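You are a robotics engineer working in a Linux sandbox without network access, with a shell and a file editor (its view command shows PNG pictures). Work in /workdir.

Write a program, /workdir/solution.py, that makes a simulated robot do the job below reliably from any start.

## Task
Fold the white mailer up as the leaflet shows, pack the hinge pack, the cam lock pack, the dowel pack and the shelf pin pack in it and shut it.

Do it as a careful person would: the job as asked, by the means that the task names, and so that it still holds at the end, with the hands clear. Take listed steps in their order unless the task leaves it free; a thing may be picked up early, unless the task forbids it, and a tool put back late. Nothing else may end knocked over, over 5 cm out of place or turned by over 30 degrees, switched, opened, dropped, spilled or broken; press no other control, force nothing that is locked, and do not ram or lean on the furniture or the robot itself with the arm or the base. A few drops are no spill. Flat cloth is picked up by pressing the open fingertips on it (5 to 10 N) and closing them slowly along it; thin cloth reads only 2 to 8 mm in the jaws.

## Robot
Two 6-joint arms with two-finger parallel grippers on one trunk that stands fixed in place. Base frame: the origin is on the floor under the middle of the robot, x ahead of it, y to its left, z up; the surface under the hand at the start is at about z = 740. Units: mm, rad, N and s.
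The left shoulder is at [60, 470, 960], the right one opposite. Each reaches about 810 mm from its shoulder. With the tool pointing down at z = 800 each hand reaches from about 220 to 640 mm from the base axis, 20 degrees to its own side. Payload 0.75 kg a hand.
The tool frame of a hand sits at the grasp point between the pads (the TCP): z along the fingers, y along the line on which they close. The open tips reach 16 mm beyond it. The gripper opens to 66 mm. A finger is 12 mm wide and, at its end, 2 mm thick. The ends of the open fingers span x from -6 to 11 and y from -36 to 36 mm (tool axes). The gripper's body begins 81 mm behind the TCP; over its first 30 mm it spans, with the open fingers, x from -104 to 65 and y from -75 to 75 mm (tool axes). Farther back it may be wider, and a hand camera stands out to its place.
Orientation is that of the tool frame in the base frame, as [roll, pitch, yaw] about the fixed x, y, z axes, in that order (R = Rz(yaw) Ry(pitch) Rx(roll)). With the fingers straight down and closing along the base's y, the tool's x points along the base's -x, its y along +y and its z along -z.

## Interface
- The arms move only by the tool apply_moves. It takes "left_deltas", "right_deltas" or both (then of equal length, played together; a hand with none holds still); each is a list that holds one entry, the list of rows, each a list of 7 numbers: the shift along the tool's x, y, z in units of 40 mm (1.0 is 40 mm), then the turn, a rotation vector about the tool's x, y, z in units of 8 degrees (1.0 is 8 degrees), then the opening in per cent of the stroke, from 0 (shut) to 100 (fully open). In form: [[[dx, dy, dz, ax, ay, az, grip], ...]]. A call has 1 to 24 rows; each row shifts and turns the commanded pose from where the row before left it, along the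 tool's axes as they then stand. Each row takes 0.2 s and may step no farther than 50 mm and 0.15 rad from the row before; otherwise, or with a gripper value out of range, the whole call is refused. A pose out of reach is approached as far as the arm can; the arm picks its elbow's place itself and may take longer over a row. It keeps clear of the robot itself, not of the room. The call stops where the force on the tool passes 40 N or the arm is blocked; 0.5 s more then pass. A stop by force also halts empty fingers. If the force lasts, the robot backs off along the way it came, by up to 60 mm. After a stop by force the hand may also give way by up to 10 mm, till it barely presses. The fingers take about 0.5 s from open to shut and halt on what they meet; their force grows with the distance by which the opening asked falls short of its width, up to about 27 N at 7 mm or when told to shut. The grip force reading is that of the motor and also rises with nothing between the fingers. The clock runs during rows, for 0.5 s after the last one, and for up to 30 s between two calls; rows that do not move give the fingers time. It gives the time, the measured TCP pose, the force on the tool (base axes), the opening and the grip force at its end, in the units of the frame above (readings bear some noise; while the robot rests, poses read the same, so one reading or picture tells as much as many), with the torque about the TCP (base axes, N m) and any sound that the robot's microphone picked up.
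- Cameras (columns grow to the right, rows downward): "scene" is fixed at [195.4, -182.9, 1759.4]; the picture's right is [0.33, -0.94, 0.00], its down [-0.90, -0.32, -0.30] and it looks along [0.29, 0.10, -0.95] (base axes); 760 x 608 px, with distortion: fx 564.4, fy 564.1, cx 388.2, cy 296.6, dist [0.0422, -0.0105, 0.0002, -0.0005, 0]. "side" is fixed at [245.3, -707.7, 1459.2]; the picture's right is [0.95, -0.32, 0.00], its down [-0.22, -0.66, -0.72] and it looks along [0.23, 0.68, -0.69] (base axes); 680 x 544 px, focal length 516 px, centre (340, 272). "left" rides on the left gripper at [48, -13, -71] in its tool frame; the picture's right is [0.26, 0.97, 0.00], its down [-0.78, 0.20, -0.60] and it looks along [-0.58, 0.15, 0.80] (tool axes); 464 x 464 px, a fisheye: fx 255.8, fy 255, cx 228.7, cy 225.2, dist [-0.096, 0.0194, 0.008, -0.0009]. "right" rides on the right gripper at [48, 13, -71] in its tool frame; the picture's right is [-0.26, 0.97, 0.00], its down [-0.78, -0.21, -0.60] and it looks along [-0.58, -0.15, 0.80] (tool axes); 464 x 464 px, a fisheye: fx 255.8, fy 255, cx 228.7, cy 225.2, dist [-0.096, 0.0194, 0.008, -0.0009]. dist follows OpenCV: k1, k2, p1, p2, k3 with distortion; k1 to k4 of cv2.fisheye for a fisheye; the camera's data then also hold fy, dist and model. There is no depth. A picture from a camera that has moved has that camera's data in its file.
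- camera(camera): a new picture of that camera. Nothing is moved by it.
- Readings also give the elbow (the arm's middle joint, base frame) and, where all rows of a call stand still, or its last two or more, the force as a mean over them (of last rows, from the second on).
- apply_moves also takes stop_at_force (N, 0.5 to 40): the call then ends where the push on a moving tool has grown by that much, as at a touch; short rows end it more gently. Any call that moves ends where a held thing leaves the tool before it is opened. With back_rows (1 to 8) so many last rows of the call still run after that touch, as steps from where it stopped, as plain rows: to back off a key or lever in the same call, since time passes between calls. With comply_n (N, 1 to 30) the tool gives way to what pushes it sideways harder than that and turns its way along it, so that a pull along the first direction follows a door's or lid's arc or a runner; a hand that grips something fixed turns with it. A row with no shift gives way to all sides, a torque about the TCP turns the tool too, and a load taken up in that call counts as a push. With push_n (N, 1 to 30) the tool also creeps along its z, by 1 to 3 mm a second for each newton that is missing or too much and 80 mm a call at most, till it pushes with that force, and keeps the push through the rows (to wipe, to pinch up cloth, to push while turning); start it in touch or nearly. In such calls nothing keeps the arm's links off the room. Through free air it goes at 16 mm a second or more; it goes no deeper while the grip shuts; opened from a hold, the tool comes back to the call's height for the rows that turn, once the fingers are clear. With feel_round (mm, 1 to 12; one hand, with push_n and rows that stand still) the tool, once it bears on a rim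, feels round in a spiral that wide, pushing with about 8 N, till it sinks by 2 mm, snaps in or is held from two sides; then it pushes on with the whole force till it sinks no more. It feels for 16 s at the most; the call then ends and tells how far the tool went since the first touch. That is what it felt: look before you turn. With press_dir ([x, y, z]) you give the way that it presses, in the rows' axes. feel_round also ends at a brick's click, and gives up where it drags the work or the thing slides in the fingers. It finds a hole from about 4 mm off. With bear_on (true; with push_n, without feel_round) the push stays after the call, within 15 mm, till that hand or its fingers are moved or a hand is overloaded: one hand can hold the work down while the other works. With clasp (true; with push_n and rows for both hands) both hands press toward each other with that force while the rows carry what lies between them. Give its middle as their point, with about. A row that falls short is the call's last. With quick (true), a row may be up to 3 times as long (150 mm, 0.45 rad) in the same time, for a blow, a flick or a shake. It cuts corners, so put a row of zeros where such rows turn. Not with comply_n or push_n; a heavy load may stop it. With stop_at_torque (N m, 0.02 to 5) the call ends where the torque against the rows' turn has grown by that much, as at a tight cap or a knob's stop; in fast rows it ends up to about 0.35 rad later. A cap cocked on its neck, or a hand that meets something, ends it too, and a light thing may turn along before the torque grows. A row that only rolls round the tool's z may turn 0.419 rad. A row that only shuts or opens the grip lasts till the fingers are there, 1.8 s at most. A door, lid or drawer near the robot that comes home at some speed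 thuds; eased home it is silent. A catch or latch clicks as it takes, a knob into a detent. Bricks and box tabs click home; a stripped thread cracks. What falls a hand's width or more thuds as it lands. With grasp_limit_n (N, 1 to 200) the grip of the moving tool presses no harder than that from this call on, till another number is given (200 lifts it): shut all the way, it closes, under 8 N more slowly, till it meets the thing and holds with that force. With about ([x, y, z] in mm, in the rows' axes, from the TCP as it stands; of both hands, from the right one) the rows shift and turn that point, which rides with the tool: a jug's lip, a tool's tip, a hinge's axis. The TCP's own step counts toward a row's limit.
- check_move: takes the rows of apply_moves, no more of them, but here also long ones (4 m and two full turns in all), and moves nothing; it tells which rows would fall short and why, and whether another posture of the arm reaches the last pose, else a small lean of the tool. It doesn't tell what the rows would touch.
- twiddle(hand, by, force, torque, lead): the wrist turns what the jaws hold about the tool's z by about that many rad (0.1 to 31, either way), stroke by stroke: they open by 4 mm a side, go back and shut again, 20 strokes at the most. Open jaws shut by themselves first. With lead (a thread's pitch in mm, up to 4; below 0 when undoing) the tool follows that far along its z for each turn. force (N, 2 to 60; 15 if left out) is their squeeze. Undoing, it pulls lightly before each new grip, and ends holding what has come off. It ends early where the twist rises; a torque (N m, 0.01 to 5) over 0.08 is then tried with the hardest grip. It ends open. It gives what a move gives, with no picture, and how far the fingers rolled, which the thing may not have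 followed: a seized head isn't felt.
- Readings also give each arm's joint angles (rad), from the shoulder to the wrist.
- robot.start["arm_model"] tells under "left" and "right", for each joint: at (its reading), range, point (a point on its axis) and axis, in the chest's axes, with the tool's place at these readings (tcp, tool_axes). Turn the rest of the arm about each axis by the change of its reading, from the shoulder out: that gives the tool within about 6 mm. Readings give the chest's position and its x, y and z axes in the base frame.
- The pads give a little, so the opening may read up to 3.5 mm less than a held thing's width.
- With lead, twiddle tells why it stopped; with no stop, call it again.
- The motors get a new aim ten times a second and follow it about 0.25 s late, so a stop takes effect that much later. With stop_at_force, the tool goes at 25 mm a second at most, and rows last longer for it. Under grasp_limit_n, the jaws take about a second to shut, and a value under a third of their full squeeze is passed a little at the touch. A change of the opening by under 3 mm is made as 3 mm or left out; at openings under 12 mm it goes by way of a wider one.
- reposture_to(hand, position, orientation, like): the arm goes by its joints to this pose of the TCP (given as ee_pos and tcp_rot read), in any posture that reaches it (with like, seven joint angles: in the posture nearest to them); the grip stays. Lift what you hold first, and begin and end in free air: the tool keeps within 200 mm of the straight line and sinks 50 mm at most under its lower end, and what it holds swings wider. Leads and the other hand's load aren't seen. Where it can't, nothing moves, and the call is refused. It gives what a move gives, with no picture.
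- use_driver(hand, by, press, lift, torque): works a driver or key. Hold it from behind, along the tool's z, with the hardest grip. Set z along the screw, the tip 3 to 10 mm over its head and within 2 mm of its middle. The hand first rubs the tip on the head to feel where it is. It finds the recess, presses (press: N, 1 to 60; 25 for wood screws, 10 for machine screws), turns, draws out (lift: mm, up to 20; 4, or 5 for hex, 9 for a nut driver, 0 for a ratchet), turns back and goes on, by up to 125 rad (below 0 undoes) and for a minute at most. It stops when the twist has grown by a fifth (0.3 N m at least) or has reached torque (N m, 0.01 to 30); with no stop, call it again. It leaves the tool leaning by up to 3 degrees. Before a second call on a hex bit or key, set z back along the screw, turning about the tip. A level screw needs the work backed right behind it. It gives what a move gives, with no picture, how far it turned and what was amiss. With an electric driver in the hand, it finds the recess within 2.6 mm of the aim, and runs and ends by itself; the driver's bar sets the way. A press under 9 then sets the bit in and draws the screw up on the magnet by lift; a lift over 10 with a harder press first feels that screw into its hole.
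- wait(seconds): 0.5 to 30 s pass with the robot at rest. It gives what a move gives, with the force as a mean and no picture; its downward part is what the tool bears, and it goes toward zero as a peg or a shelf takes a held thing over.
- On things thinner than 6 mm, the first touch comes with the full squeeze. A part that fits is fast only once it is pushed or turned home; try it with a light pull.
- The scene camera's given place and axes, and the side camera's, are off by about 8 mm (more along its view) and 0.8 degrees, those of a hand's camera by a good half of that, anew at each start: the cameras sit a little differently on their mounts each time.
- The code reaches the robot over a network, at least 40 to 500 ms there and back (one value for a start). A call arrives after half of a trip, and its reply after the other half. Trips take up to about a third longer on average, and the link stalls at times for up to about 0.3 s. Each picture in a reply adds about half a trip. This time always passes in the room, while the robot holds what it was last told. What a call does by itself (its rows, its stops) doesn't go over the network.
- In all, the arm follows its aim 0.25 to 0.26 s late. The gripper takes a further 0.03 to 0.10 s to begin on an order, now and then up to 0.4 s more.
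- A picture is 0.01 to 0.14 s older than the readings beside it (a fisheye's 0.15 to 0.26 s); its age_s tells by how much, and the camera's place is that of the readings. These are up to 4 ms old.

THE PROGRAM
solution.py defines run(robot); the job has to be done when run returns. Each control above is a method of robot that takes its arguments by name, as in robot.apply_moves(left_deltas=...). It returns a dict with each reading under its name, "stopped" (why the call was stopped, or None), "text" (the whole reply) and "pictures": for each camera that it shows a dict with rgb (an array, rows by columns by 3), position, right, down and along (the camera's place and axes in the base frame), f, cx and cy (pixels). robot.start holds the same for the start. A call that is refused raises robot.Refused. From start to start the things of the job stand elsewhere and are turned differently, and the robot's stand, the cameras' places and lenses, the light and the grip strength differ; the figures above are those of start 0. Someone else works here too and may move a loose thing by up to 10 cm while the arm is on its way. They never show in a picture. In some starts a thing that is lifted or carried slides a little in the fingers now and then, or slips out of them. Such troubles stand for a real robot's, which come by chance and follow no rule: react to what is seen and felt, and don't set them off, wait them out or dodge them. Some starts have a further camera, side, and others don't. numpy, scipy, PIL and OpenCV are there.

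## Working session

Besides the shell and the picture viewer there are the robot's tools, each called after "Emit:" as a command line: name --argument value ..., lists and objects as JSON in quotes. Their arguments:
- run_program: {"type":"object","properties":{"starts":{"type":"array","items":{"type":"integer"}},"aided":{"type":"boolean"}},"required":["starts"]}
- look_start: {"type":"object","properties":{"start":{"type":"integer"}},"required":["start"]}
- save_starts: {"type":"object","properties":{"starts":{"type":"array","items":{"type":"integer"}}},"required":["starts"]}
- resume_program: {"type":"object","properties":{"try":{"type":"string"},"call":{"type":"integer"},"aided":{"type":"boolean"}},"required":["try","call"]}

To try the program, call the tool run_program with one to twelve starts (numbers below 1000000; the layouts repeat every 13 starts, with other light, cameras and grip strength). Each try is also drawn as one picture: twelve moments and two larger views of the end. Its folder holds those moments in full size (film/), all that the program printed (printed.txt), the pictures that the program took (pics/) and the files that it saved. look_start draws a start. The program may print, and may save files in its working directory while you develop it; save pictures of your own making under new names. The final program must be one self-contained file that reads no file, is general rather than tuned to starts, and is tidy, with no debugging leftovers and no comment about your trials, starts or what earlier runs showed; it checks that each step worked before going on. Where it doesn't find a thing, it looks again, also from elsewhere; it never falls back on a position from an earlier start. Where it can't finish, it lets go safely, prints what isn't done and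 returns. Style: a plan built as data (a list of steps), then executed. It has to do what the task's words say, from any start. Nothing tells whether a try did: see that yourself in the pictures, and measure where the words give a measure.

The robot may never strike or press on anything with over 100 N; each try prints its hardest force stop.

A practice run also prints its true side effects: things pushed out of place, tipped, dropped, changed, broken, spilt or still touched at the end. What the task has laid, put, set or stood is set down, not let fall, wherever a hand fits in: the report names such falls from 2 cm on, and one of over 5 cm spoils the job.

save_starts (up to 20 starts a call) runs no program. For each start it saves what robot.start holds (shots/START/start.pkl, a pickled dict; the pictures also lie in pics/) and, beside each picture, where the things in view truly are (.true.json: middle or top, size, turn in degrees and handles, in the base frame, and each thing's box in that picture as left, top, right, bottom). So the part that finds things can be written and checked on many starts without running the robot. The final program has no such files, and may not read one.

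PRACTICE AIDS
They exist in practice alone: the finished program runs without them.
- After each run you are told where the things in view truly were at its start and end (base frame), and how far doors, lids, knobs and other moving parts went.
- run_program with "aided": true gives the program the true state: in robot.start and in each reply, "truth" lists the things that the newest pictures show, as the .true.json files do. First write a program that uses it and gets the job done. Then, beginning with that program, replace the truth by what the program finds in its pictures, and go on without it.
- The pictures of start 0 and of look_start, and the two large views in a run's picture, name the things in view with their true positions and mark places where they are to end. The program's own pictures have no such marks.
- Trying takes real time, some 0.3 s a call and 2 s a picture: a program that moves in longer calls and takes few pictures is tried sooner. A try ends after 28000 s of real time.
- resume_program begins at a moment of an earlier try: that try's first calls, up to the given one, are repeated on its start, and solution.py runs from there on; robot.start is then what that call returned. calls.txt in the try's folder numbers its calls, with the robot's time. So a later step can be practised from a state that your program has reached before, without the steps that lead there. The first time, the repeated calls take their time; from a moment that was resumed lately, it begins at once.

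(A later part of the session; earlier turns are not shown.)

```bash
cd /workdir/dev; cat kin.py cam.py mailer.py vision.py calib.py
```

```text
import numpy as np
from scipy.spatial.transform import Rotation as Rot

HANDS = ('left', 'right')
SIDE = {'left': -1.0, 'right': 1.0}
UPPER_ARM = np.array([59.6, 0.0, 300.0])
FOREARM, HAND = 300.0, 199.8
Q_LOW = np.array([-3.054, -1.815, 0.035, -3.054, -1.832, -3.054])
Q_HIGH = np.array([3.054, 1.221, 3.106, 3.054, 2.199, 3.054])


def rz(a):
    c, s = np.cos(a), np.sin(a)
    return np.array([[c, -s, 0], [s, c, 0], [0, 0, 1.0]])


def ry(a):
    c, s = np.cos(a), np.sin(a)
    return np.array([[c, 0, s], [0, 1.0, 0], [-s, 0, c]])


def rx(a):
    c, s = np.cos(a), np.sin(a)
    return np.array([[1.0, 0, 0], [0, c, -s], [0, s, c]])


def rexp(v):
    return Rot.from_rotvec(np.asarray(v, float)).as_matrix()


def rlog(R):
    return Rot.from_matrix(R).as_rotvec()


def unit(v):
    v = np.asarray(v, float)
    return v / np.linalg.norm(v)


def shoulder(hand):
    return np.array([60.0, -470.0 * SIDE[hand], 960.0])


def chain(hand, q):
    """Points on the six joint axes, the axes, and the tool's pose."""
    s = SIDE[hand]
    R1 = rz(s * q[0])
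    R2 = R1 @ ry(q[1])
    R3 = R2 @ ry(q[2])
    R4 = R3 @ rz(s * q[3])
    R5 = R4 @ ry(q[4])
    R6 = R5 @ rz(s * q[5])
    S = shoulder(hand)
    E = S + R2 @ UPPER_ARM
    W = E + R3[:, 2] * FOREARM
    points = np.array([S, S, E, W, W, W])
    axes = np.array([s * R1[:, 2], R1[:, 1], R1[:, 1], s * R3[:, 2], R4[:, 1], s * R5[:, 2]])
    return points, axes, W + R6[:, 2] * HAND, R6


def fk(hand, q):
    return chain(hand, q)[2:]


def jacobian(hand, q):
    points, axes, p, _ = chain(hand, q)
    return np.vstack([np.cross(axes, p - points).T, axes.T])


def weight_torques(hand, q):
    """About how hard the arm's own weight loads each joint (N m)."""
    points, axes, p, R = chain(hand, q)
    S, E, W = points[[0, 2, 3]]
    torques = np.zeros(6)
    for mass, middle, joints in ((0.8, S + 0.7 * (E - S), 2), (0.75, E + 0.55 * (W - E), 4), (1.0, p + R @ [-12, 0, -110], 6)):
        torques[:joints] += np.sum(axes * np.cross(middle - points, [0, 0, -0.00981 * mass]), 1)[:joints]
    return torques


def ik(hand, p, R):
    """Elbow-up, wrist-down joint angles for a tool pose (the nearest ones if it is out of reach)."""
    s = SIDE[hand]
    w = np.asarray(p, float) - R[:, 2] * HAND - shoulder(hand)
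    azimuth = np.arctan2(w[1], w[0])
    r, d = np.hypot(w[0], w[1]), np.linalg.norm(w)
    a, bend = np.linalg.norm(UPPER_ARM), np.arctan2(UPPER_ARM[0], UPPER_ARM[2])
    elbow = np.arccos(np.clip((d * d - a * a - FOREARM ** 2) / (2 * a * FOREARM), -1, 1))
    lift = np.arctan2(r, w[2]) - np.arctan2(FOREARM * np.sin(elbow), a + FOREARM * np.cos(elbow)) - bend
    elbow += bend
    M = (rz(azimuth) @ ry(lift + elbow)).T @ R
    return np.array([s * azimuth, lift, elbow, s * np.arctan2(M[1, 2], M[0, 2]),
                     np.arccos(np.clip(M[2, 2], -1, 1)), s * np.arctan2(M[2, 1], -M[2, 0])])


def joints_of(reply, hand):
    return np.delete(np.array(reply[hand + '_joint angles'], float), 2)


def pose_of(reply, hand):
    return (np.array(reply[hand + '_ee_pos'], float),
            Rot.from_euler('xyz', reply[hand + '_tcp_rot']).as_matrix())
import cv2


class View:
    """A picture with the pose and lens of its camera."""

    def __init__(self, picture, pose=None):
        self.rgb = picture['rgb']
        self.focal = np.array([picture['f'], picture.get('fy', picture['f'])], float)
        self.centre = np.array([picture['cx'], picture['cy']], float)
        self.fisheye = picture.get('model') == 'fisheye'
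        self.dist = np.array(picture.get('dist', np.zeros(5)), float)
        if pose is None:
            u, _, vt = np.linalg.svd(np.column_stack([picture['right'], picture['down'], picture['along']]))
            pose = np.array(picture['position'], float), u @ vt
        self.p, self.R = pose

    def project(self, points, pose=None):
        p, R = pose or (self.p, self.R)
        c = (np.asarray(points, float) - p) @ R
        k = self.dist
        if self.fisheye:
            r = np.maximum(np.hypot(c[..., 0], c[..., 1]), 1e-9)
            t = np.minimum(np.arctan2(r, c[..., 2]), 1.6)
            t2 = t * t
            xy = c[..., :2] * (t * (1 + t2 * (k[0] + t2 * (k[1] + t2 * (k[2] + t2 * k[3])))) / r)[..., None]
        else:
            x, y = c[..., 0] / c[..., 2], c[..., 1] / c[..., 2]
            r2 = x * x + y * y
            g = 1 + r2 * (k[0] + r2 * (k[1] + r2 * k[4]))
            xy = np.stack([x * g + 2 * k[2] * x * y + k[3] * (r2 + 2 * x * x),
                           y * g + k[2] * (r2 + 2 * y * y) + 2 * k[3] * x * y], -1)
        return xy * self.focal + self.centre

    def rays(self, pixels):
        xy = ((np.asarray(pixels, float) - self.centre) / self.focal).reshape(-1, 1, 2)
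        if self.fisheye:
            xy = cv2.fisheye.undistortPoints(xy, np.eye(3), self.dist)
        else:
            xy = cv2.undistortPoints(xy, np.eye(3), self.dist)
        d = np.column_stack([xy.reshape(-1, 2), np.ones(len(xy))]) @ self.R.T
        return d / np.linalg.norm(d, axis=1, keepdims=True)

    def on_plane(self, pixels, z):
        d = self.rays(pixels)
        return self.p + d * ((z - self.p[2]) / d[:, 2:])

    def sample(self, points, image=None):
        uv = self.project(points).astype(np.float32)
        return cv2.remap(self.rgb if image is None else image, uv[..., 0], uv[..., 1], cv2.INTER_LINEAR)
# ---------------------------------------------------------------- the mailer
# Blank coordinates: origin in the middle of the bottom, x to the right, y toward the lid, z up
# from the card's middle plane. Only the right half is listed; the left one is its mirror image.

TABLE = 740.0
CARD = 2.8
HALF_OUTLINE = np.array([
    (0, -104.5), (5.5, -106), (9.3, -110), (10.5, -115), (95, -115), (95, -113.5), (122, -111),
    (147, -97.5), (147, -62), (144, -59.5), (147, -57.5), (157.5, -57.5), (157.5, -54), (221, -50.5),
    (221, 50.5), (157.5, 54), (157.5, 57.5), (147, 57.5), (144, 59.5), (147, 62), (147, 97.5),
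    (122, 111), (97, 113.5), (97, 119), (108, 125), (122, 141), (137, 166), (137, 201), (88, 218.5),
    (88, 225), (82.5, 225), (82.5, 255), (80, 266), (71, 274.5), (60, 277), (0, 277)], float)
SLOTS = [np.array([(88.7, y - 11.7), (88.7, y + 11.7), (93.3, y + 11.7), (93.3, y - 11.7), (88.7, y - 11.7)])
         for y in (-30, 30)]


def mirrored(half):
    return list(half) + [(-x, y) for x, y in half[::-1]]


def make_panels():
    """name: (parent, point on the crease, direction away from the crease, corners)."""
    panels = {
        'bottom': (None, (0, 0), (0, 1), mirrored([(98.2, -56.6), (98.2, 56.6)])),
        'front': ('bottom', (0, -56.6), (0, -1), mirrored([(95, -115), (95, -56.6)])),
        'back': ('bottom', (0, 56.6), (0, 1), mirrored([(95, 56.6), (95, 115.3)])),
        'lid': ('back', (0, 115.3), (0, 1), mirrored([(87.5, 115.3), (87.5, 225.5)])),
        'flap': ('lid', (0, 225.5), (0, 1), mirrored([(82.5, 225.5), (82.5, 255), (80, 266), (71, 274.5), (60, 277)])),
    }
    for side, s in (('left', -1), ('right', 1)):
        for name, parent, x, corners in (
                ('front ear', 'front', 95, [(95, -113.5), (122, -111), (147, -97.5), (147, -62), (144, -59.5), (95, -58.5)]),
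                ('back ear', 'back', 95, [(95, 58.5), (144, 59.5), (147, 62), (147, 97.5), (122, 111), (95, 113.5)]),
                ('outer', 'bottom', 98.2, [(98.2, -57.5), (157.5, -57.5), (157.5, 57.5), (98.2, 57.5)]),
                ('top', side + ' outer', 157.5, [(157.5, -54), (164.4, -53.6), (164.4, 53.6), (157.5, 54)]),
                ('inner', side + ' top', 164.4, [(164.4, -53.6), (221, -50.5), (221, 50.5), (164.4, 53.6)]),
                ('wing', 'lid', 87.5, [(87.5, 117), (97, 119), (108, 125), (122, 141), (137, 166), (137, 201), (87.5, 218.5)])):
            panels[side + ' ' + name] = (parent, (s * x, 0), (s, 0), [(s * u, v) for u, v in corners[::s]])
    return panels


PANELS = make_panels()


class Mailer:
    """Where the mailer lies and how far each crease is folded (degrees)."""

    def __init__(self, x, y, yaw, folds=None):
        self.x, self.y, self.yaw = x, y, yaw
        self.folds = dict.fromkeys(PANELS, 0.0)
        self.folds.update(folds or {})

    def folded(self, folds):
        return Mailer(self.x, self.y, self.yaw, {**self.folds, **folds})

    def frame(self, panel='bottom'):
        """Shift and turn that take blank coordinates on that panel to the room."""
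        parent, (u, v), (du, dv), _ = PANELS[panel]
        if parent is None:
            return np.array([self.x, self.y, TABLE + CARD / 2]), rz(self.yaw)
        p, R = self.frame(parent)
        turn = rexp(np.radians(self.folds[panel]) * np.array([dv, -du, 0.0]))
        crease = np.array([u, v, 0.0])
        return p + R @ (crease - turn @ crease), R @ turn

    def at(self, point, panel='bottom'):
        p, R = self.frame(panel)
        return p + np.asarray(point, float) @ R.T

    def along(self, direction, panel='bottom'):
        return np.asarray(direction, float) @ self.frame(panel)[1].T


def outline_samples(step=5.0):
    """Points along the flat blank's cut edges, with their outward normals."""
    points, normals = [], []
    for line in [HALF_OUTLINE] + SLOTS:
        for a, b in zip(line[:-1], line[1:]):
            length = np.linalg.norm(b - a)
            if length < 5:
                continue
            t = (b - a) / length
            for u in np.linspace(0, length, max(1, int((length - 3) / step)) + 2)[1:-1]:
                for s in (1, -1):
                    points.append([s * (a[0] + t[0] * u), a[1] + t[1] * u, CARD / 2])
                    normals.append([s * t[1], -t[0], 0])
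    return np.array(points), np.array(normals)

# ---------------------------------------------------------------- seeing
from scipy.optimize import least_squares

FINGER_EDGES = np.array([(7.8, 0.5, 16.4), (-2.1, 0.05, 15.6), (19, 25.5, -39), (-26.5, 6.9, -52.5)])
POSE_SCALE = np.array([1, 1, 1, 0.005, 0.005, 0.005])


def pixels_at(image, uv):
    flat = uv.reshape(-1, uv.shape[-2], 2).astype(np.float32)
    return cv2.remap(image, flat[..., 0], flat[..., 1], cv2.INTER_LINEAR).reshape(uv.shape[:-1] + image.shape[2:])


def nudged(pose, x):
    return pose[0] + x[:3], rexp(x[3:6]) @ pose[1]


def card_images(view):
    """How white each pixel is (1 for lit card), and where no part of the robot is in the way."""
    smooth = cv2.GaussianBlur(view.rgb.astype(np.float32), (0, 0), 0.7)
    white = 0.6 * smooth[..., 2] + 0.4 * smooth[..., 1]
    level = np.percentile(white, 97)
    dark = cv2.morphologyEx((smooth.max(2) < 0.36 * level).astype(np.uint8), cv2.MORPH_OPEN, np.ones((7, 7), np.uint8))
    return white / level, 1 - cv2.dilate(dark, np.ones((7, 7), np.uint8)).astype(np.float32)


def find_edges(view, pose, image, clear, points, tangents, inside, reach, contrast=0.05):
    """Searches across each model edge for the steepest fall in the image, seen from inside."""
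    uv = view.project(points, pose)
    t = view.project(points + 0.5 * tangents, pose) - uv
    t /= np.linalg.norm(t, axis=1, keepdims=True) + 1e-9
    n = np.column_stack([t[:, 1], -t[:, 0]])
    n *= np.where(np.sum(n * (uv - view.project(inside, pose)), 1) < 0, -1, 1)[:, None]
    s = np.arange(-reach - 1, reach + 1.01, 0.5)
    line = uv[:, None] + n[:, None] * s[None, :, None]
    profile = sum(pixels_at(image, line + k * t[:, None]) for k in (-1, 0, 1)) / 3
    free = pixels_at(clear, line) > 0.99
    fall = (profile[:, :-2] - profile[:, 2:]) * (free[:, :-2] & free[:, 2:])
    k = np.clip(np.argmax(fall * (1 - 0.3 * (s[1:-1] / (reach + 1)) ** 2), 1), 1, fall.shape[1] - 2)
    a, b, c = (fall[np.arange(len(k)), k + j] for j in (-1, 0, 1))
    offset = s[k + 1] + 0.25 * np.clip((a - c) / np.minimum(a - 2 * b + c, -1e-6), -2, 2)
    found = (b > contrast) & (a > 0) & (c > 0) & (b >= a) & (b >= c) & free[:, len(s) // 2]
    return uv + n * offset[:, None], n, found


def fit_camera(view, pose, image, clear, points, tangents, inside, reaches, leash=None):
    """Moves a camera's pose till known edges lie on the picture's. Gives pose, information, inliers."""
    first = pose
    for reach in reaches:
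        target, n, found = find_edges(view, pose, image, clear, points, tangents, inside, reach)
        if found.sum() < 15:
            return pose, np.zeros((6, 6)), 0

        def misfit(x):
            p, R = nudged(pose, x)
            gaps = np.sum((view.project(points[found], (p, R)) - target[found]) * n[found], 1)
            return np.r_[gaps, 0 * x if leash is None else np.r_[p - first[0], rlog(R @ first[1].T)] * leash]

        fit = least_squares(misfit, np.zeros(6), loss='cauchy', f_scale=reach / 4, x_scale=POSE_SCALE)
        pose = nudged(pose, fit.x)
    return pose, fit.jac[:-6].T @ fit.jac[:-6], int(np.sum(np.abs(fit.fun[:-6]) < 0.7))


def camera_from_blank(view, mailer, search):
    """The true pose of a camera, from its picture of the flat blank. search: degrees to try."""
    white, clear = card_images(view)
    points, normals = outline_samples()
    points, normals = mailer.at(points), mailer.along(normals)
    pose = view.p, view.R
    for step, count in ((2.0, int(search / 2)), (0.7, 2 if search else 0)):
        angles = np.radians(step * np.arange(-count, count + 1))
        pairs = np.stack([points - 3 * step * normals, points + 3 * step * normals])[:, ::2]
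        pivot = pose[0] + pose[1] @ [0, -15, 80]
        turns = Rot.from_rotvec(np.stack(np.meshgrid(angles, angles, angles), -1).reshape(-1, 3)).as_matrix()
        poses = [(pivot + turn @ (pose[0] - pivot), turn @ pose[1]) for turn in turns]

        def contrast(candidate):
            uv = view.project(pairs, candidate)
            inner, outer = pixels_at(white, uv)
            return np.sum(np.clip(inner - outer, -0.2, 0.2) * pixels_at(clear, uv).min(0))

        pose = max(poses, key=contrast)
    return fit_camera(view, pose, white, clear, points, np.cross([0, 0, 1.0], normals), points - normals, (10, 7, 4, 3, 2))


def camera_from_fingers(view, mount, opening):
    """The true pose of a hand camera in its tool frame, from the outline of the open fingers."""
    near, far, back, root = FINGER_EDGES
    points, tangents, inside = [], [], []
    for s in (1, -1):
        flip, shift = np.array([1, s, 1]), np.array([0, opening / 2, 0])
        for a, b, parts in ((near, far, (0.25, 0.5, 0.75)), (near, back, np.linspace(0.06, 0.7, 10)),
                            (far, root, np.linspace(0.06, 0.8, 10))):
            for u in parts:
                points.append((a + u * (b - a) + shift) * flip)
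                tangents.append(unit(b - a) * flip)
                inside.append((FINGER_EDGES.mean(0) + shift) * flip)
    grey = cv2.GaussianBlur(view.rgb.astype(np.float32).mean(2), (0, 0), 0.7)
    darkness = -np.minimum(grey / np.percentile(grey, 90), 0.62)
    pose = mount
    for image, reaches in ((darkness, (28, 20, 12, 6)), (-grey / np.percentile(grey, 90), (3, 2))):
        pose, information, count = fit_camera(view, pose, image, np.ones_like(grey), np.array(points), np.array(tangents),
                                              np.array(inside), reaches, 0.15 / np.array([4, 4, 4, 0.006, 0.006, 0.006]))
    return pose, information, count


def top_view(view, z, x_range, y_range, mm):
    """The picture laid out on a level plane: rows along x, columns along y."""
    x, y = np.meshgrid(np.arange(*x_range, mm), np.arange(*y_range, mm), indexing='ij')
    return np.stack([x, y, np.full(x.shape, z)], -1)


def find_blank(view):
    """Searches a fixed camera's picture for the flat blank. Gives the mailer and the share of its outline seen."""
    white, clear = card_images(view)
    mm = 4.0
    grid = top_view(view, TABLE + CARD, (-200, 1100), (-800, 800), mm)
    white, clear = view.sample(grid, white), view.sample(grid, clear) > 0.99
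    points, normals = outline_samples(8.0)
    best = (-np.inf, None)
    xs, ys = np.meshgrid(np.arange(200, 600, mm), np.arange(-300, 300, mm), indexing='ij')
    i0, j0 = np.rint((np.array([200, -300]) - grid[0, 0, :2]) / mm).astype(int)
    for yaw in np.radians(np.arange(-180, 180, 3.0)):
        inner, outer = (np.rint((points + d * normals) @ rz(yaw).T / mm).astype(int) for d in (-7, 7))
        score = np.zeros(xs.shape, np.float32)
        for a, b in zip(inner, outer):
            wa, wb = (np.s_[i0 + c[0]:i0 + c[0] + xs.shape[0], j0 + c[1]:j0 + c[1] + xs.shape[1]] for c in (a, b))
            score += np.clip(white[wa] - white[wb], -0.15, 0.15) * (clear[wa] & clear[wb])
        k = np.unravel_index(np.argmax(score), score.shape)
        if score[k] > best[0]:
            best = score[k], Mailer(xs[k], ys[k], yaw)
    return best[1], best[0] / (0.15 * len(points))

# ---------------------------------------------------------------- calibrating on the flat blank

ARM_SPREAD = np.r_[0.02, 0.02, 0.02, 0.07, 0.07, 0.07, 6, 6, 3, 0.005, 0.005, 0.002, 4, 4, 4.5, 0.006, 0.006, 0.006]
CAMERA_SPREAD = np.r_[8, 8, 12, 0.012, 0.012, 0.012]


def whitener(information, floor):
    spread = 0.3 ** 2 * np.linalg.inv(information + np.diag(1e-6 / POSE_SCALE ** 2)) + np.diag(np.square(floor))
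    return np.linalg.inv(np.linalg.cholesky(spread))


def pose_gap(a, b):
    return np.r_[a[0] - b[0], rlog(a[1] @ b[1].T)]


class Calibration:
    """Joins pictures of the blank and of the fingers into the errors of the arms and the cameras."""

    def __init__(self, body, mailer):
        self.body, self.mailer = body, mailer
        self.sightings, self.mounts, self.given = [], [], {}

    def add_blank(self, camera, view, search):
        pose, information, count = camera_from_blank(view, self.mailer, search)
        if count < 90:
            return False
        if camera in self.body.arms:
            q, floor = self.body.arms[camera].reading, [0.3] * 3 + [0.0012] * 3
        else:
            q, floor = None, [0.1] * 3 + [0.0001] * 3
            self.given.setdefault(camera, (view.p, view.R))
        self.sightings.append((camera, q, self.mailer.frame(), pose, whitener(information, floor)))
        return True

    def add_fingers(self, hand, view):
        pose, information, count = camera_from_fingers(view, self.body.arms[hand].mount(), self.body.reply[hand + '_opening'])
        if count >= 30:
            self.mounts.append((hand, pose, whitener(information, [0.5] * 3 + [0.004] * 3)))

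    def solve(self):
        arms, cameras = self.body.arms, list(self.given)

        def unpack(x):
            errors = {hand: x[3 + 18 * i:21 + 18 * i] * ARM_SPREAD for i, hand in enumerate(HANDS)}
            fixed = {c: nudged(self.given[c], x[39 + 6 * i:45 + 6 * i] * CAMERA_SPREAD) for i, c in enumerate(cameras)}
            return Mailer(x[0], x[1], x[2] / 100), errors, fixed

        def misfit(x):
            mailer, errors, fixed = unpack(x)
            p, R = mailer.frame()
            parts = [x[3:]]
            for camera, q, (p0, R0), seen, weight in self.sightings:
                c, C = fixed[camera] if q is None else arms[camera].camera(q, errors[camera])
                parts.append(weight @ pose_gap((p0 + R0 @ R.T @ (c - p), R0 @ R.T @ C), seen))
            for hand, seen, weight in self.mounts:
                parts.append(weight @ pose_gap(arms[hand].mount(errors[hand]), seen))
            return np.concatenate(parts)

        x = np.r_[self.mailer.x, self.mailer.y, self.mailer.yaw * 100, np.zeros(36 + 6 * len(cameras))]
        x = least_squares(misfit, x).x
        fit = least_squares(misfit, x, loss='soft_l1', f_scale=2.0)
        self.mailer, errors, fixed = unpack(fit.x)
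        self.body.fixed.update(fixed)
        for hand in HANDS:
            arms[hand].errors = errors[hand]
        return np.abs(fit.fun[len(x) - 3:]).reshape(-1, 6).max(1)


def parked(hand):
    return Way(np.array([290.0, -480 * SIDE[hand], 985.0]), DOWN, 66.0, 40.0)


def survey_ways(arm, mailer):
    """Poses with very different wrist angles from which the hand camera sees the blank."""
    s, ways = SIDE[arm.hand], []
    middle = mailer.at((0, 50, 0))
    for heading, lean, tilt, distance in ((0.9, 0.35, 0.0, 250), (0.0, 0.15, 0.35, 200), (-0.3, 0.0, 0.2, 130), (0.8, 0.1, -0.4, 170),
                                          (1.9, 0.15, 0.25, 160), (1.7, 0.55, -0.1, 130), (1.1, -0.2, 0.0, 120)):
        R = rz(s * heading) @ ry(-lean) @ rx(s * tilt) @ DOWN
        p = middle - R @ [-0.42, 0, 0.9] * distance
        p[0], p[2] = max(p[0], 260), max(p[2], 850)
        while arm.room(p, R) < 0.1 and np.linalg.norm(p - middle) < 400:
            p = p + 10 * unit(shoulder(arm.hand) + [200, 0, 0] - p)
        if arm.room(p, R) >= 0.1:
            ways.append(Way(p, R, 66.0, 40.0))
    return ways


def calibrate(body):
    for hand, arm in body.arms.items():
        body.reposture(hand, arm.joints(*parked(hand)[:2]))
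    scene = body.look('scene')
    mailer, share = find_blank(scene)
    calibration = Calibration(body, mailer)
    if share < 0.4 or not calibration.add_blank('scene', scene, 0):
        raise Unfinished('the flat mailer was not found')
    calibration.solve()
    if 'side' in body.fixed:
        calibration.add_blank('side', body.look('side'), 0)
    for hand, arm in body.arms.items():
        for i, way in enumerate(survey_ways(arm, calibration.mailer)):
            body.move(**{hand: [way] * 3})
            arm.learn_softness()
            view = body.look(hand)
            if i < 2:
                calibration.add_fingers(hand, view)
            calibration.add_blank(hand, view, 12 if i == 0 else 6)
            gaps = calibration.solve()
        body.move(**{hand: [parked(hand)]})
    print('calibration', gaps.round(1))
    return calibration.mailer
```

```bash
cd /workdir/dev; cat motion.py steps.py
```

```text
# ---------------------------------------------------------------- moving
from collections import namedtuple
import re

TIP = np.array([2.8, 0.0, 16.0])
DOWN = np.diag([-1.0, 1.0, -1.0])
UP = np.array([0, 0, 1.0])
STIFFNESS = np.array([75.0, 250, 220, 25, 85, 15])
FRICTION = np.array([0.15, 0.95, 0.75, 0.04, 0.12, 0.06])
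SOFTNESS = np.array([[0, 2.5, 2.6, 8, 14, 0], [3.5, 10.5, 7.7, 3.5, 2.5, 5.5]]).T / 1000
SOFTNESS_SPREAD = np.array([[1, 1, 1, 6, 8, 1], [1, 2.5, 2, 2, 1, 3]]).T / 1000

# A way point: the middle of the finger ends, the tool's axes, the opening in mm, mm per row to get there,
# and the force (N) with which the fingers push on what they touch there.
Way = namedtuple('Way', 'p R grip pace push', defaults=(None, 30.0, (0.0, 0.0, 0.0)))


class Unfinished(Exception):
    """The job cannot go on."""


class Mishap(Exception):
    """A step went wrong and has to be tried again."""


class Arm:
    """One arm, with what has been learnt about the errors of its readings and the softness of its joints."""

    def __init__(self, hand, start):
        self.hand = hand
        tool, view = pose_of(start, hand), View(start['pictures'][hand])
        self.given_mount = tool[1].T @ (view.p - tool[0]), tool[1].T @ view.R
        self.errors = np.zeros(18)
        self.command = tool
        self.reading = self.aim = joints_of(start, hand)
        self.drag, self.trim, self.push = np.zeros(6), np.zeros(6), np.zeros(3)
        self.softness, self.rests = SOFTNESS.copy(), []
        self.grip, self.lost = 66.0, True

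    def tool(self, q, errors=None):
        e = self.errors if errors is None else errors
        p, R = fk(self.hand, q + e[:6])
        lean, base = rexp(e[9:12]), shoulder(self.hand)
        return lean @ (p - base) + base + e[6:9], lean @ R

    def mount(self, errors=None):
        return nudged(self.given_mount, (self.errors if errors is None else errors)[12:])

    def camera(self, q, errors=None):
        (p, R), (m, M) = self.tool(q, errors), self.mount(errors)
        return p + R @ m, R @ M

    def tip(self, q=None):
        p, R = self.tool(self.reading if q is None else q)
        return Way(p + R @ TIP, R, self.grip)

    def joints(self, p, R):
        lean, base = rexp(self.errors[9:12]), shoulder(self.hand)
        return ik(self.hand, lean.T @ (p - R @ TIP - base - self.errors[6:9]) + base, lean.T @ R) - self.errors[:6]

    def room(self, p, R):
        """The smallest distance (rad) of any joint from its stop or of the wrist from lying straight."""
        q = self.joints(p, R)
        if np.linalg.norm(self.tip(q).p - p) > 0.5:
            return -1.0
        return min(np.min(q - Q_LOW), np.min(Q_HIGH - q), q[4] - 0.15)

    def learn_softness(self):
        """From a rest in free air: how far each joint sags under load and lags behind its command."""
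        self.rests.append((weight_torques(self.hand, self.reading), -self.drag, self.reading - ik(self.hand, *self.command)))
        load, lag, miss = np.transpose(self.rests, (1, 2, 0))
        for j in range(6):
            rows = np.vstack([np.column_stack([load[j], lag[j]]) / 0.002, np.diag(1 / SOFTNESS_SPREAD[j])])
            self.softness[j] = np.linalg.lstsq(rows, np.r_[miss[j] / 0.002, SOFTNESS[j] / SOFTNESS_SPREAD[j]], rcond=None)[0]

    def restart(self):
        """After a stop the command is only known roughly, from where the arm has sagged to."""
        self.command = fk(self.hand, self.reading - self.softness[:, 0] * weight_torques(self.hand, self.reading))
        self.aim, self.drag, self.push, self.lost = self.reading, np.zeros(6), np.zeros(3), True

    def track(self, ways):
        """Joint angles, opening and push for each row along the way points. The wrist turns as its joints allow."""
        rows, last = [], self.tip(self.aim)._replace(push=self.push)
        for way in ways:
            grip = last.grip if way.grip is None else way.grip
            q0, q1 = self.joints(last.p, last.R), self.joints(way.p, way.R)
            turn = max(np.linalg.norm(rlog(last.R.T @ way.R)), 0.9 * np.max(np.abs(q1 - q0)[3:]))
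            count = int(np.ceil(max(np.linalg.norm(way.p - last.p), 300 * turn, 1e-3) / way.pace))
            for u in np.arange(1, count + 1) / count:
                rows.append((self.joints(last.p + u * (way.p - last.p), self.tool(q0 + u * (q1 - q0))[1]), grip,
                             (1 - u) * np.asarray(last.push) + u * np.asarray(way.push)))
            last = way._replace(grip=grip)
        return rows

    def row(self, q, grip, push):
        """The interface's row toward these joint angles, led by as much as weight, friction and push take away."""
        self.drag = np.clip(self.drag + (q - self.aim) / 0.0012, -1, 1)
        self.aim, self.grip, self.push = q, grip, push
        points, axes, p, R = chain(self.hand, q)
        torques = np.cross(axes, p + R @ TIP - points) @ push / 1000 + FRICTION * self.drag
        slack = np.maximum(self.softness[:, 1] - FRICTION / STIFFNESS, 0)
        lead = (torques / STIFFNESS + slack * np.clip(torques / FRICTION, -1, 1) + self.trim
                - self.softness[:, 0] * weight_torques(self.hand, q))
        p, R = fk(self.hand, np.clip(q + lead, Q_LOW, Q_HIGH))
        p0, R0 = self.command
        shift, turn = R0.T @ (p - p0), rlog(R0.T @ R)
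        shift, turn = shift * min(1, 49 / (np.linalg.norm(shift) + 1e-9)), turn * min(1, 0.148 / (np.linalg.norm(turn) + 1e-9))
        self.command = p0 + R0 @ shift, R0 @ rexp(turn)
        return [float(v) for v in (*(shift / 40), *(np.degrees(turn) / 8), np.clip(grip / 0.66, 0, 100))]


class Body:
    """Both arms and the cameras."""

    def __init__(self, robot):
        self.robot, self.reply = robot, robot.start
        self.arms = {hand: Arm(hand, robot.start) for hand in HANDS}
        self.fixed = {name: None for name in ('scene', 'side') if name in robot.start['pictures']}
        self.heard = ''

    def note(self, reply):
        self.reply = reply
        self.heard += ' '.join(line for line in reply['text'].splitlines() if 'sound' in line.lower() or 'heard' in line.lower())
        for hand, arm in self.arms.items():
            arm.reading = joints_of(reply, hand)

    def reposture(self, hand, q):
        """Goes by the joints, which also makes the commanded pose known."""
        arm = self.arms[hand]
        p, R = fk(hand, q)
        self.note(self.robot.reposture_to(hand=hand, position=p.tolist(), like=np.insert(q, 2, 0.0).tolist(),
                                          orientation=Rot.from_matrix(R).as_euler('xyz').tolist()))
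        arm.command, arm.aim, arm.drag, arm.lost = (p, R), q, np.zeros(6), False

    def play(self, tracks, **options):
        """Runs the rows. Card that slides out of the jaws stops a call; both hands then take up their work again."""
        tracks, done = dict(tracks), 0
        while done < max(map(len, tracks.values())):
            chunk = range(done, min(done + 24, max(map(len, tracks.values()))))
            self.note(self.robot.apply_moves(**options, **{
                hand + '_deltas': [[self.arms[hand].row(*track[min(i, len(track) - 1)]) for i in chunk]] for hand, track in tracks.items()}))
            done, stop = chunk.stop, self.reply['stopped'] or ('out of reach' in self.reply['text'] and 'a pose was out of reach')
            if stop:
                done = chunk.start + int(re.search(r'row (\d+)', self.reply['text']).group(1)) - 1
                for hand, arm in self.arms.items():
                    rest = tracks.get(hand, [(arm.aim, arm.grip, arm.push)])
                    tracks[hand] = [rest[min(done, len(rest) - 1)]] * 2 + rest[done:]
                    arm.restart()
                if 'held thing' not in stop:
                    raise Mishap(stop)
                done = 0

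    def move(self, squeeze=None, **ways):
        options = {} if squeeze is None else {'grasp_limit_n': squeeze}
        return self.play({hand: self.arms[hand].track(path) for hand, path in ways.items()}, **options)

    def settle(self, *hands, within=1.0, tries=3):
        """Works free hands onto their aims."""
        for _ in range(tries):
            tracks = {}
            for hand in hands:
                arm = self.arms[hand]
                miss = arm.aim - arm.reading
                if np.linalg.norm(arm.tip().p - arm.tip(arm.aim).p) > within:
                    arm.trim = np.clip(arm.trim + 0.6 * miss * (np.abs(arm.drag) > 0.9), -0.02, 0.02)
                    tracks[hand] = [(arm.aim, arm.grip, arm.push)]
                    arm.drag = np.where(np.abs(miss) > 0.001, np.sign(miss), 0.0)
            if not tracks:
                return
            self.play(tracks)

    def look(self, camera):
        picture = self.robot.camera(camera=camera)['pictures'][camera]
        if camera in self.arms:
            return View(picture, self.arms[camera].camera(self.arms[camera].reading))
        return View(picture, self.fixed[camera])


def aimed(toward, camera_side):
    """Tool axes with the fingers along one direction and the hand camera (tool x) toward another."""
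    z = unit(toward)
    x = unit(np.asarray(camera_side, float) - z * np.dot(camera_side, z))
    return np.column_stack([x, np.cross(z, x), z])
# ---------------------------------------------------------------- folding
OTHER = {'left': 'right', 'right': 'left'}
CHISEL = np.array([(x, y, 0) for x in (-5.0, 5.0) for y in (0.0, 2.0)])
END = {'front': -1.0, 'back': 1.0}
OUT, BACK = np.array([1.0, 0, 0]), np.array([0, 1.0, 0])


def leaning(degrees, toward):
    """The direction from the finger ends to the wrist, so far from upright."""
    a = np.radians(degrees)
    return np.cos(a) * UP + np.sin(a) * unit(toward)


class Side:
    """The mailer as one hand sees it: x outward on that hand's side, y toward the lid, z above the table."""

    def __init__(self, mailer, hand):
        self.hand, self.origin = hand, np.array([mailer.x, mailer.y, TABLE])
        self.axes = rz(mailer.yaw) @ np.diag([SIDE[hand], 1.0, 1.0])

    def way(self, point, wrist, camera, grip=0.0, finger=None, pace=30.0, press=None, force=0.0):
        """Brings the finger ends, or the end of the finger on one side, to a point. With press, it is the
        corner that leads in that direction, and the hand pushes that way with the force."""
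        R = aimed(-self.axes @ np.asarray(wrist, float), self.axes @ np.asarray(camera, float))
        p, push = self.origin + self.axes @ np.asarray(point, float), np.zeros(3)
        signs = (1, -1) if finger is None else (np.sign(R[:, 1] @ self.axes @ np.asarray(finger, float)),)
        if finger is not None:
            p = p - R[:, 1] * signs[0] * grip / 2
        if press is not None:
            direction = self.axes @ unit(press)
            p = p - direction * max(np.max(CHISEL * [1, s, 1] @ R.T @ direction) for s in signs)
            push = force * direction
        return Way(p, R, grip, pace, push)

    def spatula(self, point, elevation, heading, pace=10.0, press=None, force=0.0):
        """The lower finger of the open hand, held flat."""
        wrist = leaning(90 - elevation, rz(np.radians(heading)) @ OUT)
        return self.way(point, wrist, np.cross(wrist, UP), 60.0, -UP, pace, press, force)


def on_panel(panel, folds, x, y, face=-1.0):
    """A point on a panel's outer (-1) or inner (1) face as a hand's side sees it, and the direction into the card."""
    shape = Mailer(0, 0, 0, folds)
    return shape.at((x, y, face * CARD / 2), panel) - TABLE * UP, shape.along(UP, panel)


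def backed(way, distance, pace=30.0):
    """The same pose, drawn back along the fingers."""
    return Way(way.p - distance * way.R[:, 2], way.R, way.grip, pace)


def lifted(way, height, pace=30.0):
    return Way(way.p + height * UP, way.R, way.grip, pace)


class Job:
    def __init__(self, body, mailer):
        self.body, self.mailer, self.packs = body, mailer, {}

    def side(self, hand):
        return Side(self.mailer, hand)

    def go(self, tag='', squeeze=None, **ways):
        done = self.body.move(squeeze, **ways)
        trace(self, tag, list(ways))
        return done

    def follow(self, tag, hand, ways):
        """Goes from way point to way point against an unknown load, making up for what the arm gives."""
        arm = self.body.arms[hand]
        trim = arm.trim
        for way in ways:
            self.go(tag, **{hand: [way]})
            arm.trim = np.clip(arm.trim + 0.7 * (arm.aim - arm.reading), -0.04, 0.04)
        arm.trim = trim

    def ready(self, hand):
        return self.side(hand).way((250, -30, 150), leaning(36, (1, -0.15, 0)), (0.3, -1, 0), None, pace=40)

    def here(self, hand):
        arm = self.body.arms[hand]
        return arm.tip(arm.aim)

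    def toward(self, hand, way):
        """The way to a pose; a wrist that has far to turn does so beside the mailer."""
        arm = self.body.arms[hand]
        if np.max(np.abs(arm.joints(way.p, way.R) - arm.aim)[3:]) < 1.3:
            return [way]
        return self.away(hand, self.here(hand))[:1] + [way._replace(p=self.ready(hand).p, pace=40), way]

    def travel(self, hand, way):
        """The way to a pose above the table, over everything that stands on it."""
        now = self.here(hand)
        if np.linalg.norm(now.p - way.p) < 40 and np.linalg.norm(rlog(now.R.T @ way.R)) < 0.6:
            return [way]
        return [lifted(now, max(TABLE + 120 - now.p[2], 0)), lifted(way, max(TABLE + 120 - way.p[2], 0), 40), way]

    def away(self, hand, way):
        ready = self.ready(hand)
        return [ready._replace(R=way.R), ready]

    def hold(self, hand, point, wrist, camera=-BACK, force=20.0, above=10.0, grip=0.0, level=CARD):
        """Pins the card to the table with the shut fingers."""
        on = self.side(hand).way((*point, level), wrist, camera, grip, pace=5, press=-UP)
        now = self.here(hand)
        way_in = self.toward(hand, backed(on, 120, 40))
        if self.body.arms[hand].push.any():
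            way_in = [now, backed(now, 10, 10), lifted(backed(now, 10), 50), lifted(on, 60)]
        self.go('hold', **{hand: way_in + [lifted(on, above), on, on._replace(push=-UP * force / 2), on._replace(push=-UP * force)]})

    def dwell(self, seconds):
        self.body.note(self.body.robot.wait(seconds=seconds))

    def let_go(self, hand):
        on = self.here(hand)
        self.go('let go', **{hand: [on, backed(on, 10, 10), backed(on, 120)] + self.away(hand, on)})


def slide_blank(job, goal):
    """Drags the flat blank along the table under the fingers of both hands."""
    start, ways = job.mailer, {}
    count = int(max(np.hypot(goal.x - start.x, goal.y - start.y), 150 * abs(goal.yaw - start.yaw)) / 8) + 1
    poses = [Mailer(*((1 - u) * np.array([start.x, start.y, start.yaw]) + u * np.array([goal.x, goal.y, goal.yaw])))
             for u in np.linspace(0, 1, count + 1)]
    for hand in HANDS:
        R = aimed((0.1, 0.25 * SIDE[hand], -1), (-1, 0, 0))
        points = np.array([pose.at((125 * SIDE[hand], 48, CARD / 2 + 1)) for pose in poses])
        drag = np.gradient(points, axis=0)
        drag *= 1.6 / np.linalg.norm(drag, axis=1, keepdims=True)
        path = [Way(p, R, 0.0, 20.0, pull - 3 * UP) for p, pull in zip(points, drag)]
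        ways[hand] = [lifted(path[0], 100, 40), lifted(path[0], 10), lifted(path[0], 0, 5), path[0]._replace(push=-3 * UP), *path, path[-1], path[-1]]
    job.go('over', **{hand: path[:2] for hand, path in ways.items()})
    job.go('slide', **{hand: path[2:] for hand, path in ways.items()})
    job.go('off', **{hand: [lifted(path[-1], 0), lifted(path[-1], 10, 10), lifted(path[-1], 100), parked(hand)] for hand, path in ways.items()})
    job.mailer = goal


def catch_ear(job, hand, wall):
    """Bends a flat ear up so that it keeps a gap beneath it: one finger presses on the wall beside it, the
    other closes on its cut edge just above the table, and the hand tilts about the first."""
    hover, end = 0.6, END[wall]

    def way(degrees, width=66.0, grip=66.0, push=0.0, pace=8.0):
        return side.way((85, 79 * end, CARD), leaning(-degrees, OUT) - 0.1 * (1 + end) * BACK, -BACK, width, -OUT, pace, -UP, push)._replace(grip=grip)

    for _ in range(5):
        side, level = job.side(hand), np.degrees((hover - CARD) / 66)
        job.go('over', **{hand: [lifted(way(level), 60, 40), lifted(way(level), 8), way(level, pace=4), way(level, push=7), way(level, push=14)]})
        if job.body.reply[hand + '_torque'] @ np.cross(side.axes @ OUT, UP) > 0:
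            hover += 0.8
            job.go('off', **{hand: [way(level), lifted(way(level), 8)]})
            continue
        job.go('shut', 6, **{hand: [way(level, 62, 52, 14), *[way(level, 59, 52, 14)] * 4]})
        width = job.body.reply[hand + '_opening']
        job.go('tilt', **{hand: [way(8, width, 52, 14, 6), way(32, width - 1, 50, 14, 12)]})
        job.go('open', 200, **{hand: [way(32, width, 58, 4), way(32, 66, 66)] + [way(32), lifted(way(16), 25, 20), lifted(way(0), 60)]})
        if fold_of(job, '%s %s ear' % (hand, wall)) > 8:
            return
        hover -= 0.6
    raise Unfinished('an ear could not be lifted off the table')


def raise_front(job, hand='left'):
    catch_ear(job, hand, 'front')
    side = job.side(hand)
    job.go('aside', **{hand: [job.ready(hand)._replace(grip=56.0)]})
    job.hold(OTHER[hand], (104, -20), leaning(25, OUT), force=15)
    job.go('under', **{hand: [side.spatula((x, -101.6, z), 35, 10, pace) for x, z, pace in (
        (175, 50, 35), (158, 9, 15), (150, 5, 6), (130, 4, 6), (76, 4, 7))]})
    job.hold(OTHER[hand], (-40, -32), leaning(30, (1, 0.5, 0)), above=25)

    def sweep(angle, pace, force):
        point, normal = on_panel('front', {'front': angle}, 76, -103.6)
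        return side.spatula(point, 35, 10, pace, normal, force)

    job.go('front up', **{hand: [sweep(a, 8, 6) for a in (15, 30, 45, 60, 75, 88, 94, 94)]})
    job.go('front ease', **{hand: [sweep(75, 12, 3), sweep(55, 12, 0), sweep(40, 12, 0), backed(sweep(40, 12, 0), 90, 20), job.ready(hand)]})
    job.let_go(OTHER[hand])
    job.mailer = job.mailer.folded({'front': 55})


def straighten_ear(job, hand):
    """One finger holds the front wall upright while the other bends its ear back."""
    side = job.side(hand)

    def fork(y, turn, pace=8):
        across = rz(np.radians(turn)) @ OUT
        return side.way((66, y, 39), UP, np.cross(across, UP), 66.0, -across, pace)

    job.go('astride', **{hand: [lifted(fork(-108, 42), 60, 40), fork(-108, 42, 12)]})
    job.go('twist', **{hand: [fork(-85, 36), fork(-68, 16), fork(-67, -4, 12)]})
    job.dwell(4)
    look(job, 'side')
    job.go('untwist', **{hand: [fork(-68, 16, 16), fork(-85, 30, 12), fork(-104, 36, 12), lifted(fork(-104, 36), 50)]})


def set_front(job, hand='left', upto=140):
    """Bends the front wall so far over that it springs back to upright."""
    side, wrist = job.side(hand), leaning(25, OUT)
    job.hold(OTHER[hand], (35, 24), leaning(28, OUT), -OUT, 22)
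    straighten_ear(job, hand)

    def over(angle, force, pace=8):
        point, normal = on_panel('front', {'front': angle}, 28, -56.6 - 47)
        return side.way(point, wrist, -OUT, pace=pace, press=normal, force=force)

    before = side.way((28, -114, 34), wrist, -OUT, pace=12)
    job.go('before', **{hand: [lifted(before, 50), before]})
    job.go('front over', **{hand: [side.way((28, -68, 42), wrist, -OUT, pace=8, press=BACK, force=5), over(105, 7), over(120, 7)]})
    job.go('front over', **{hand: [over(130, 7), over(upto, 7)]})
    job.dwell(12)
    look(job, 'side')
    job.go('front ease', **{hand: [over(a, 0, 12) for a in (120, 100, 80)] + [backed(over(80, 0), 60), job.ready(hand)]})
    job.let_go(OTHER[hand])
    job.mailer = job.mailer.folded({'front': 83})


def front_grip(side, pivot=56.6, tilt=0.0, grip=0.0, pace=10.0, rise=0.0, x=24.0, wall=86.0, force=0.0):
    """The jaws round the upright front wall, with the mailer tilted up about a line across it."""
    turn, line = rx(-np.radians(tilt)), pivot * BACK
    point = on_panel('front', {'front': wall}, x, -56.6 - 36, 0.0)[0] + rise * UP
    way = side.way(line + turn @ (point - line), turn @ leaning(90 - wall, -BACK), -OUT, grip, None, pace)
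    return way._replace(push=-force * UP)


def lift_front(job, hand, pivot, degrees, goal=None, x=24.0):
    """Lifts the mailer by its front wall, so that a finger can get under its flaps. Gives the way down again."""
    side = job.side(hand)
    around = front_grip(side, grip=44.0, pace=12, x=x)
    job.go('around', **{hand: job.toward(hand, lifted(around, 70, 40)) + [around]})
    pinch = [around._replace(grip=20.0)] * 2 + [around._replace(grip=0.0)] * 3
    if goal is not None:
        job.mailer = Mailer(*goal, job.mailer.folds)
        side = job.side(hand)
    arc = [front_grip(side, pivot, tilt, pace=12, x=x) for tilt in np.linspace(0, degrees, 4)[1:]]
    job.go('lift', **{hand: pinch + arc})
    return arc[-2::-1] + [front_grip(side, rise=8, x=x), front_grip(side, pace=3, x=x)]


def off_front(job, hand):
    on = job.here(hand)
    off = on._replace(grip=40.0)
    job.go('off front', **{hand: [on, on._replace(grip=14.0), off, off, lifted(off, 60, 20), job.ready(hand)]})


def shift_mailer(job, hand, goal):
    job.go('lower', **{hand: lift_front(job, hand, 56.6, 5, goal)})
    off_front(job, hand)


def raise_back(job, hand='right'):
    """Bends the back wall so far over that it springs back to upright."""
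    side, other = job.side(hand), OTHER[hand]
    way_down = lift_front(job, other, 277, 22)
    job.go('under', **{hand: [side.spatula((x, y, z), 33, 12, pace) for x, y, z, pace in (
        (140, 250, 70, 40), (105, 240, 6, 15), (62, 234, 4, 8))]})
    look(job, 'side')
    job.go('lower', **{other: way_down})
    off_front(job, other)
    job.hold(other, (0, -15), leaning(14, (1, -0.7, 0)), BACK, 26)

    def sweep(angle, pace, force):
        point, normal = on_panel('lid', {'back': angle, 'lid': 4.0 * force}, 60, np.interp(angle, (60, 120), (236, 216)))
        return side.spatula(point, np.interp(angle, (5, 60, 100, 140), (33, 15, 15, 30)),
                            np.interp(angle, (10, 80, 140), (12, 25, 10)), pace, normal, force)

    for part in ((10, 20, 30), (45, 60), (75, 86)):
        job.go('back up', **{hand: [sweep(a, 16, 2.2) for a in part]})
    job.go('back ease', **{hand: [sweep(a, 25, 0) for a in (75, 60, 45, 36)]})
    job.let_go(other)
    job.hold(other, (178, 5), leaning(27, OUT), -OUT, 20, grip=60.0)
    job.go('back over', **{hand: [sweep(a, 16, np.interp(a, (45, 90), (0, 2.4))) for a in (45, 60, 75, 90, 105, 120, 133, 145)]})
    job.dwell(12)
    job.go('back ease', **{hand: [sweep(a, 25, 0) for a in (135, 120, 105, 90, 76)] + [backed(sweep(76, 20, 0), 110, 30), job.ready(hand)]})
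    job.let_go(other)
    job.mailer = job.mailer.folded({'back': 83})


def hold_floor(job, hand, x=42.0, force=20.0):
    job.hold(hand, (x, -8), leaning(13, (1, -0.8, 0)), BACK, force)


def turn_ear(job, hand, wall):
    side, end, name = job.side(hand), END[wall], 'right %s ear' % wall
    angles = (-24, 10, 45, 75, 100, 132)
    headings = (0, -10, -15, -15, -8, -8) if wall == 'back' else (-8, -8, -4, 0, 3, 3)

    def behind(angle, force, pace=9):
        height, lean, heading, camera = (np.interp(angle, angles, values) for values in (
            (24, 24, 24, 24, 22, 15), (50, 50, 54, 54, 54, 54), headings, (225, 255, 255, 270, 270, 270)))
        point, normal = on_panel(name, {wall: 85, name: angle}, 95 + 40, end * (56.6 + height))
        return side.way(point, leaning(lean, rz(np.radians(heading)) @ OUT), rz(np.radians(camera)) @ OUT, pace=pace, press=normal, force=force)

    job.go('ear in', **{hand: job.toward(hand, backed(behind(-26, 0), 70, 40)) + [behind(-26, 0, 20)] + [behind(a, 2.4) for a in (0, 25, 50, 75, 100, 116, 132)]})
    job.dwell(6)
    look(job, hand)
    job.go('ear back', **{hand: [behind(a, 0, 16) for a in (110, 85, 60)] + [backed(behind(60, 0), 70)]})
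    job.mailer = job.mailer.folded({'%s %s ear' % (hand, wall): 76})


def turn_ears(job, hand):
    hold_floor(job, OTHER[hand], 25)
    for wall in ('back', 'front'):
        turn_ear(job, hand, wall)
    job.go('away', **{hand: [job.ready(hand)]})
    job.let_go(OTHER[hand])


def raise_side(job, hand):
    """Lifts a side flap off the table. The other hand is left holding the front wall upright."""
    side, other = job.side(hand), OTHER[hand]
    way_down = lift_front(job, other, 56.6, 10, x=52)
    job.go('under', **{hand: [side.spatula((x, -38, z), 33, 0, pace) for x, z, pace in ((260, 70, 40), (240, 5, 15), (200, 3, 8))]})
    job.go('lower', **{other: way_down + [front_grip(job.side(other), x=52, wall=91, force=force) for force in (0, 6, 12)]})

    def sweep(angle, pace, force):
        point, normal = on_panel('right outer', {'right outer': angle}, 200, -30)
        return side.spatula(point, 33, 0, pace, normal, force)

    job.go('side up', **{hand: [sweep(a, 12, 3) for a in (15, 30, 45, 60, 75, 92)]})
    job.dwell(4)
    job.go('side ease', **{hand: [sweep(a, 20, 0) for a in (75, 60, 40)] + [backed(sweep(40, 20, 0), 40, 20), job.ready(hand)]})
    job.mailer = job.mailer.folded({hand + ' outer': 46})


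def rolled(outer, apex):
    top = min(0.75 * apex, 86)
    return {'right outer': outer, 'right top': top, 'right inner': apex - top}


def push_lid(job, hand):
    def tip(y, z, pace):
        return job.side(hand).way((60, y, z), leaning(35, OUT), -BACK, pace=pace)

    job.go('lid', **{hand: [tip(110, 250, 30), tip(110, 200, 20), tip(75, 200, 10), tip(30, 200, 6)]})
    return [tip(90, 200, 10), tip(90, 260, 20), job.ready(hand)]


def roll_side(job, hand, first):
    """The inner finger takes the side flap over the ears and strokes it down till its tabs click home."""
    side, other = job.side(hand), OTHER[hand]

    def over(outer, apex, reach, lean, force, grip=None, stroke=0.0):
        folds = rolled(outer, apex)
        point, normal = on_panel('right inner', folds, 164.4 + reach, -8)
        along = Mailer(0, 0, 0, folds).along(OUT, 'right inner')
        grip = grip or (100.5 - point[0]) / np.cos(np.radians(lean))
        way = side.way(point, leaning(lean, OUT) - 0.2 * BACK, BACK, grip, -OUT, 6, normal, force)
        return way._replace(push=way.push + side.axes @ along * stroke)

    behind = over(26, 0, 40, 12, 0, 50)._replace(pace=20)
    job.go('behind', **{hand: job.toward(hand, lifted(behind, 70)) + [behind]})
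    job.go('roll', **{hand: [over(48, 0, 36, 14, 0, 50), over(70, 5, 32, 16, 1.5, 50), over(90, 15, 28, 18, 4, 50)]})
    job.go('roll', **{hand: [over(90, 40, 24, 18, 6, 50), over(90, 65, 22, 18, 7, 50, 1), over(90, 90, 24, 16, 7, 46, 3)]})
    off_front(job, other)
    if first:
        job.go('lid off', **{other: push_lid(job, other)})

    def astride(z, grip, width, force=0.0, lean=0.0):
        return side.way((100.5 - width / 2, -8, z), leaning(lean, OUT) - 0.2 * BACK, BACK, grip, pace=5)._replace(push=-force * UP)

    job.go('down', **{hand: [astride(46, 42, 42, 5, 8), astride(30, 42, 42, 4, 2), astride(18, 42, 42, 2), astride(13, 42, 42), astride(13, 42, 42)]})
    job.go('squeeze', **{hand: [astride(13, 34, 34), astride(13, 26, 26), astride(13, 0, 20), astride(13, 0, 14)] + [astride(13, 0, 10)] * 4})
    job.go('stroke', 7, **{hand: [astride(13, 0, 10)] * 2 + [astride(11, 0, 10, 5), astride(8, 0, 10, 9), astride(4, 0, 10, 9), astride(4, 0, 10, 9)]})
    job.go('open', 200, **{hand: [astride(6, 22, 16)] * 3 + [astride(7, 36, 22)] * 2})
    if 'click' not in job.body.heard:
        raise Unfinished('no click')
    job.body.heard = ''
    job.go('up', **{hand: [backed(astride(7, 36, 22), 80, 15)]})

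    def on_top(z, force=0.0, pace=5.0):
        return side.way((93.5, -8, z), leaning(14, -BACK), -OUT, pace=pace, press=-UP, force=force)

    job.go('press', **{hand: [on_top(100, pace=20), on_top(75, pace=20), on_top(63)] + [on_top(61.5, force) for force in (6, 12, 18, 22, 22)]})
    job.go('away', **{hand: [on_top(62), on_top(72), on_top(120, pace=30), job.ready(hand)]})
    job.mailer = job.mailer.folded({hand + ' outer': 90, hand + ' top': 90, hand + ' inner': 90, 'front': 88, 'back': 88})
```

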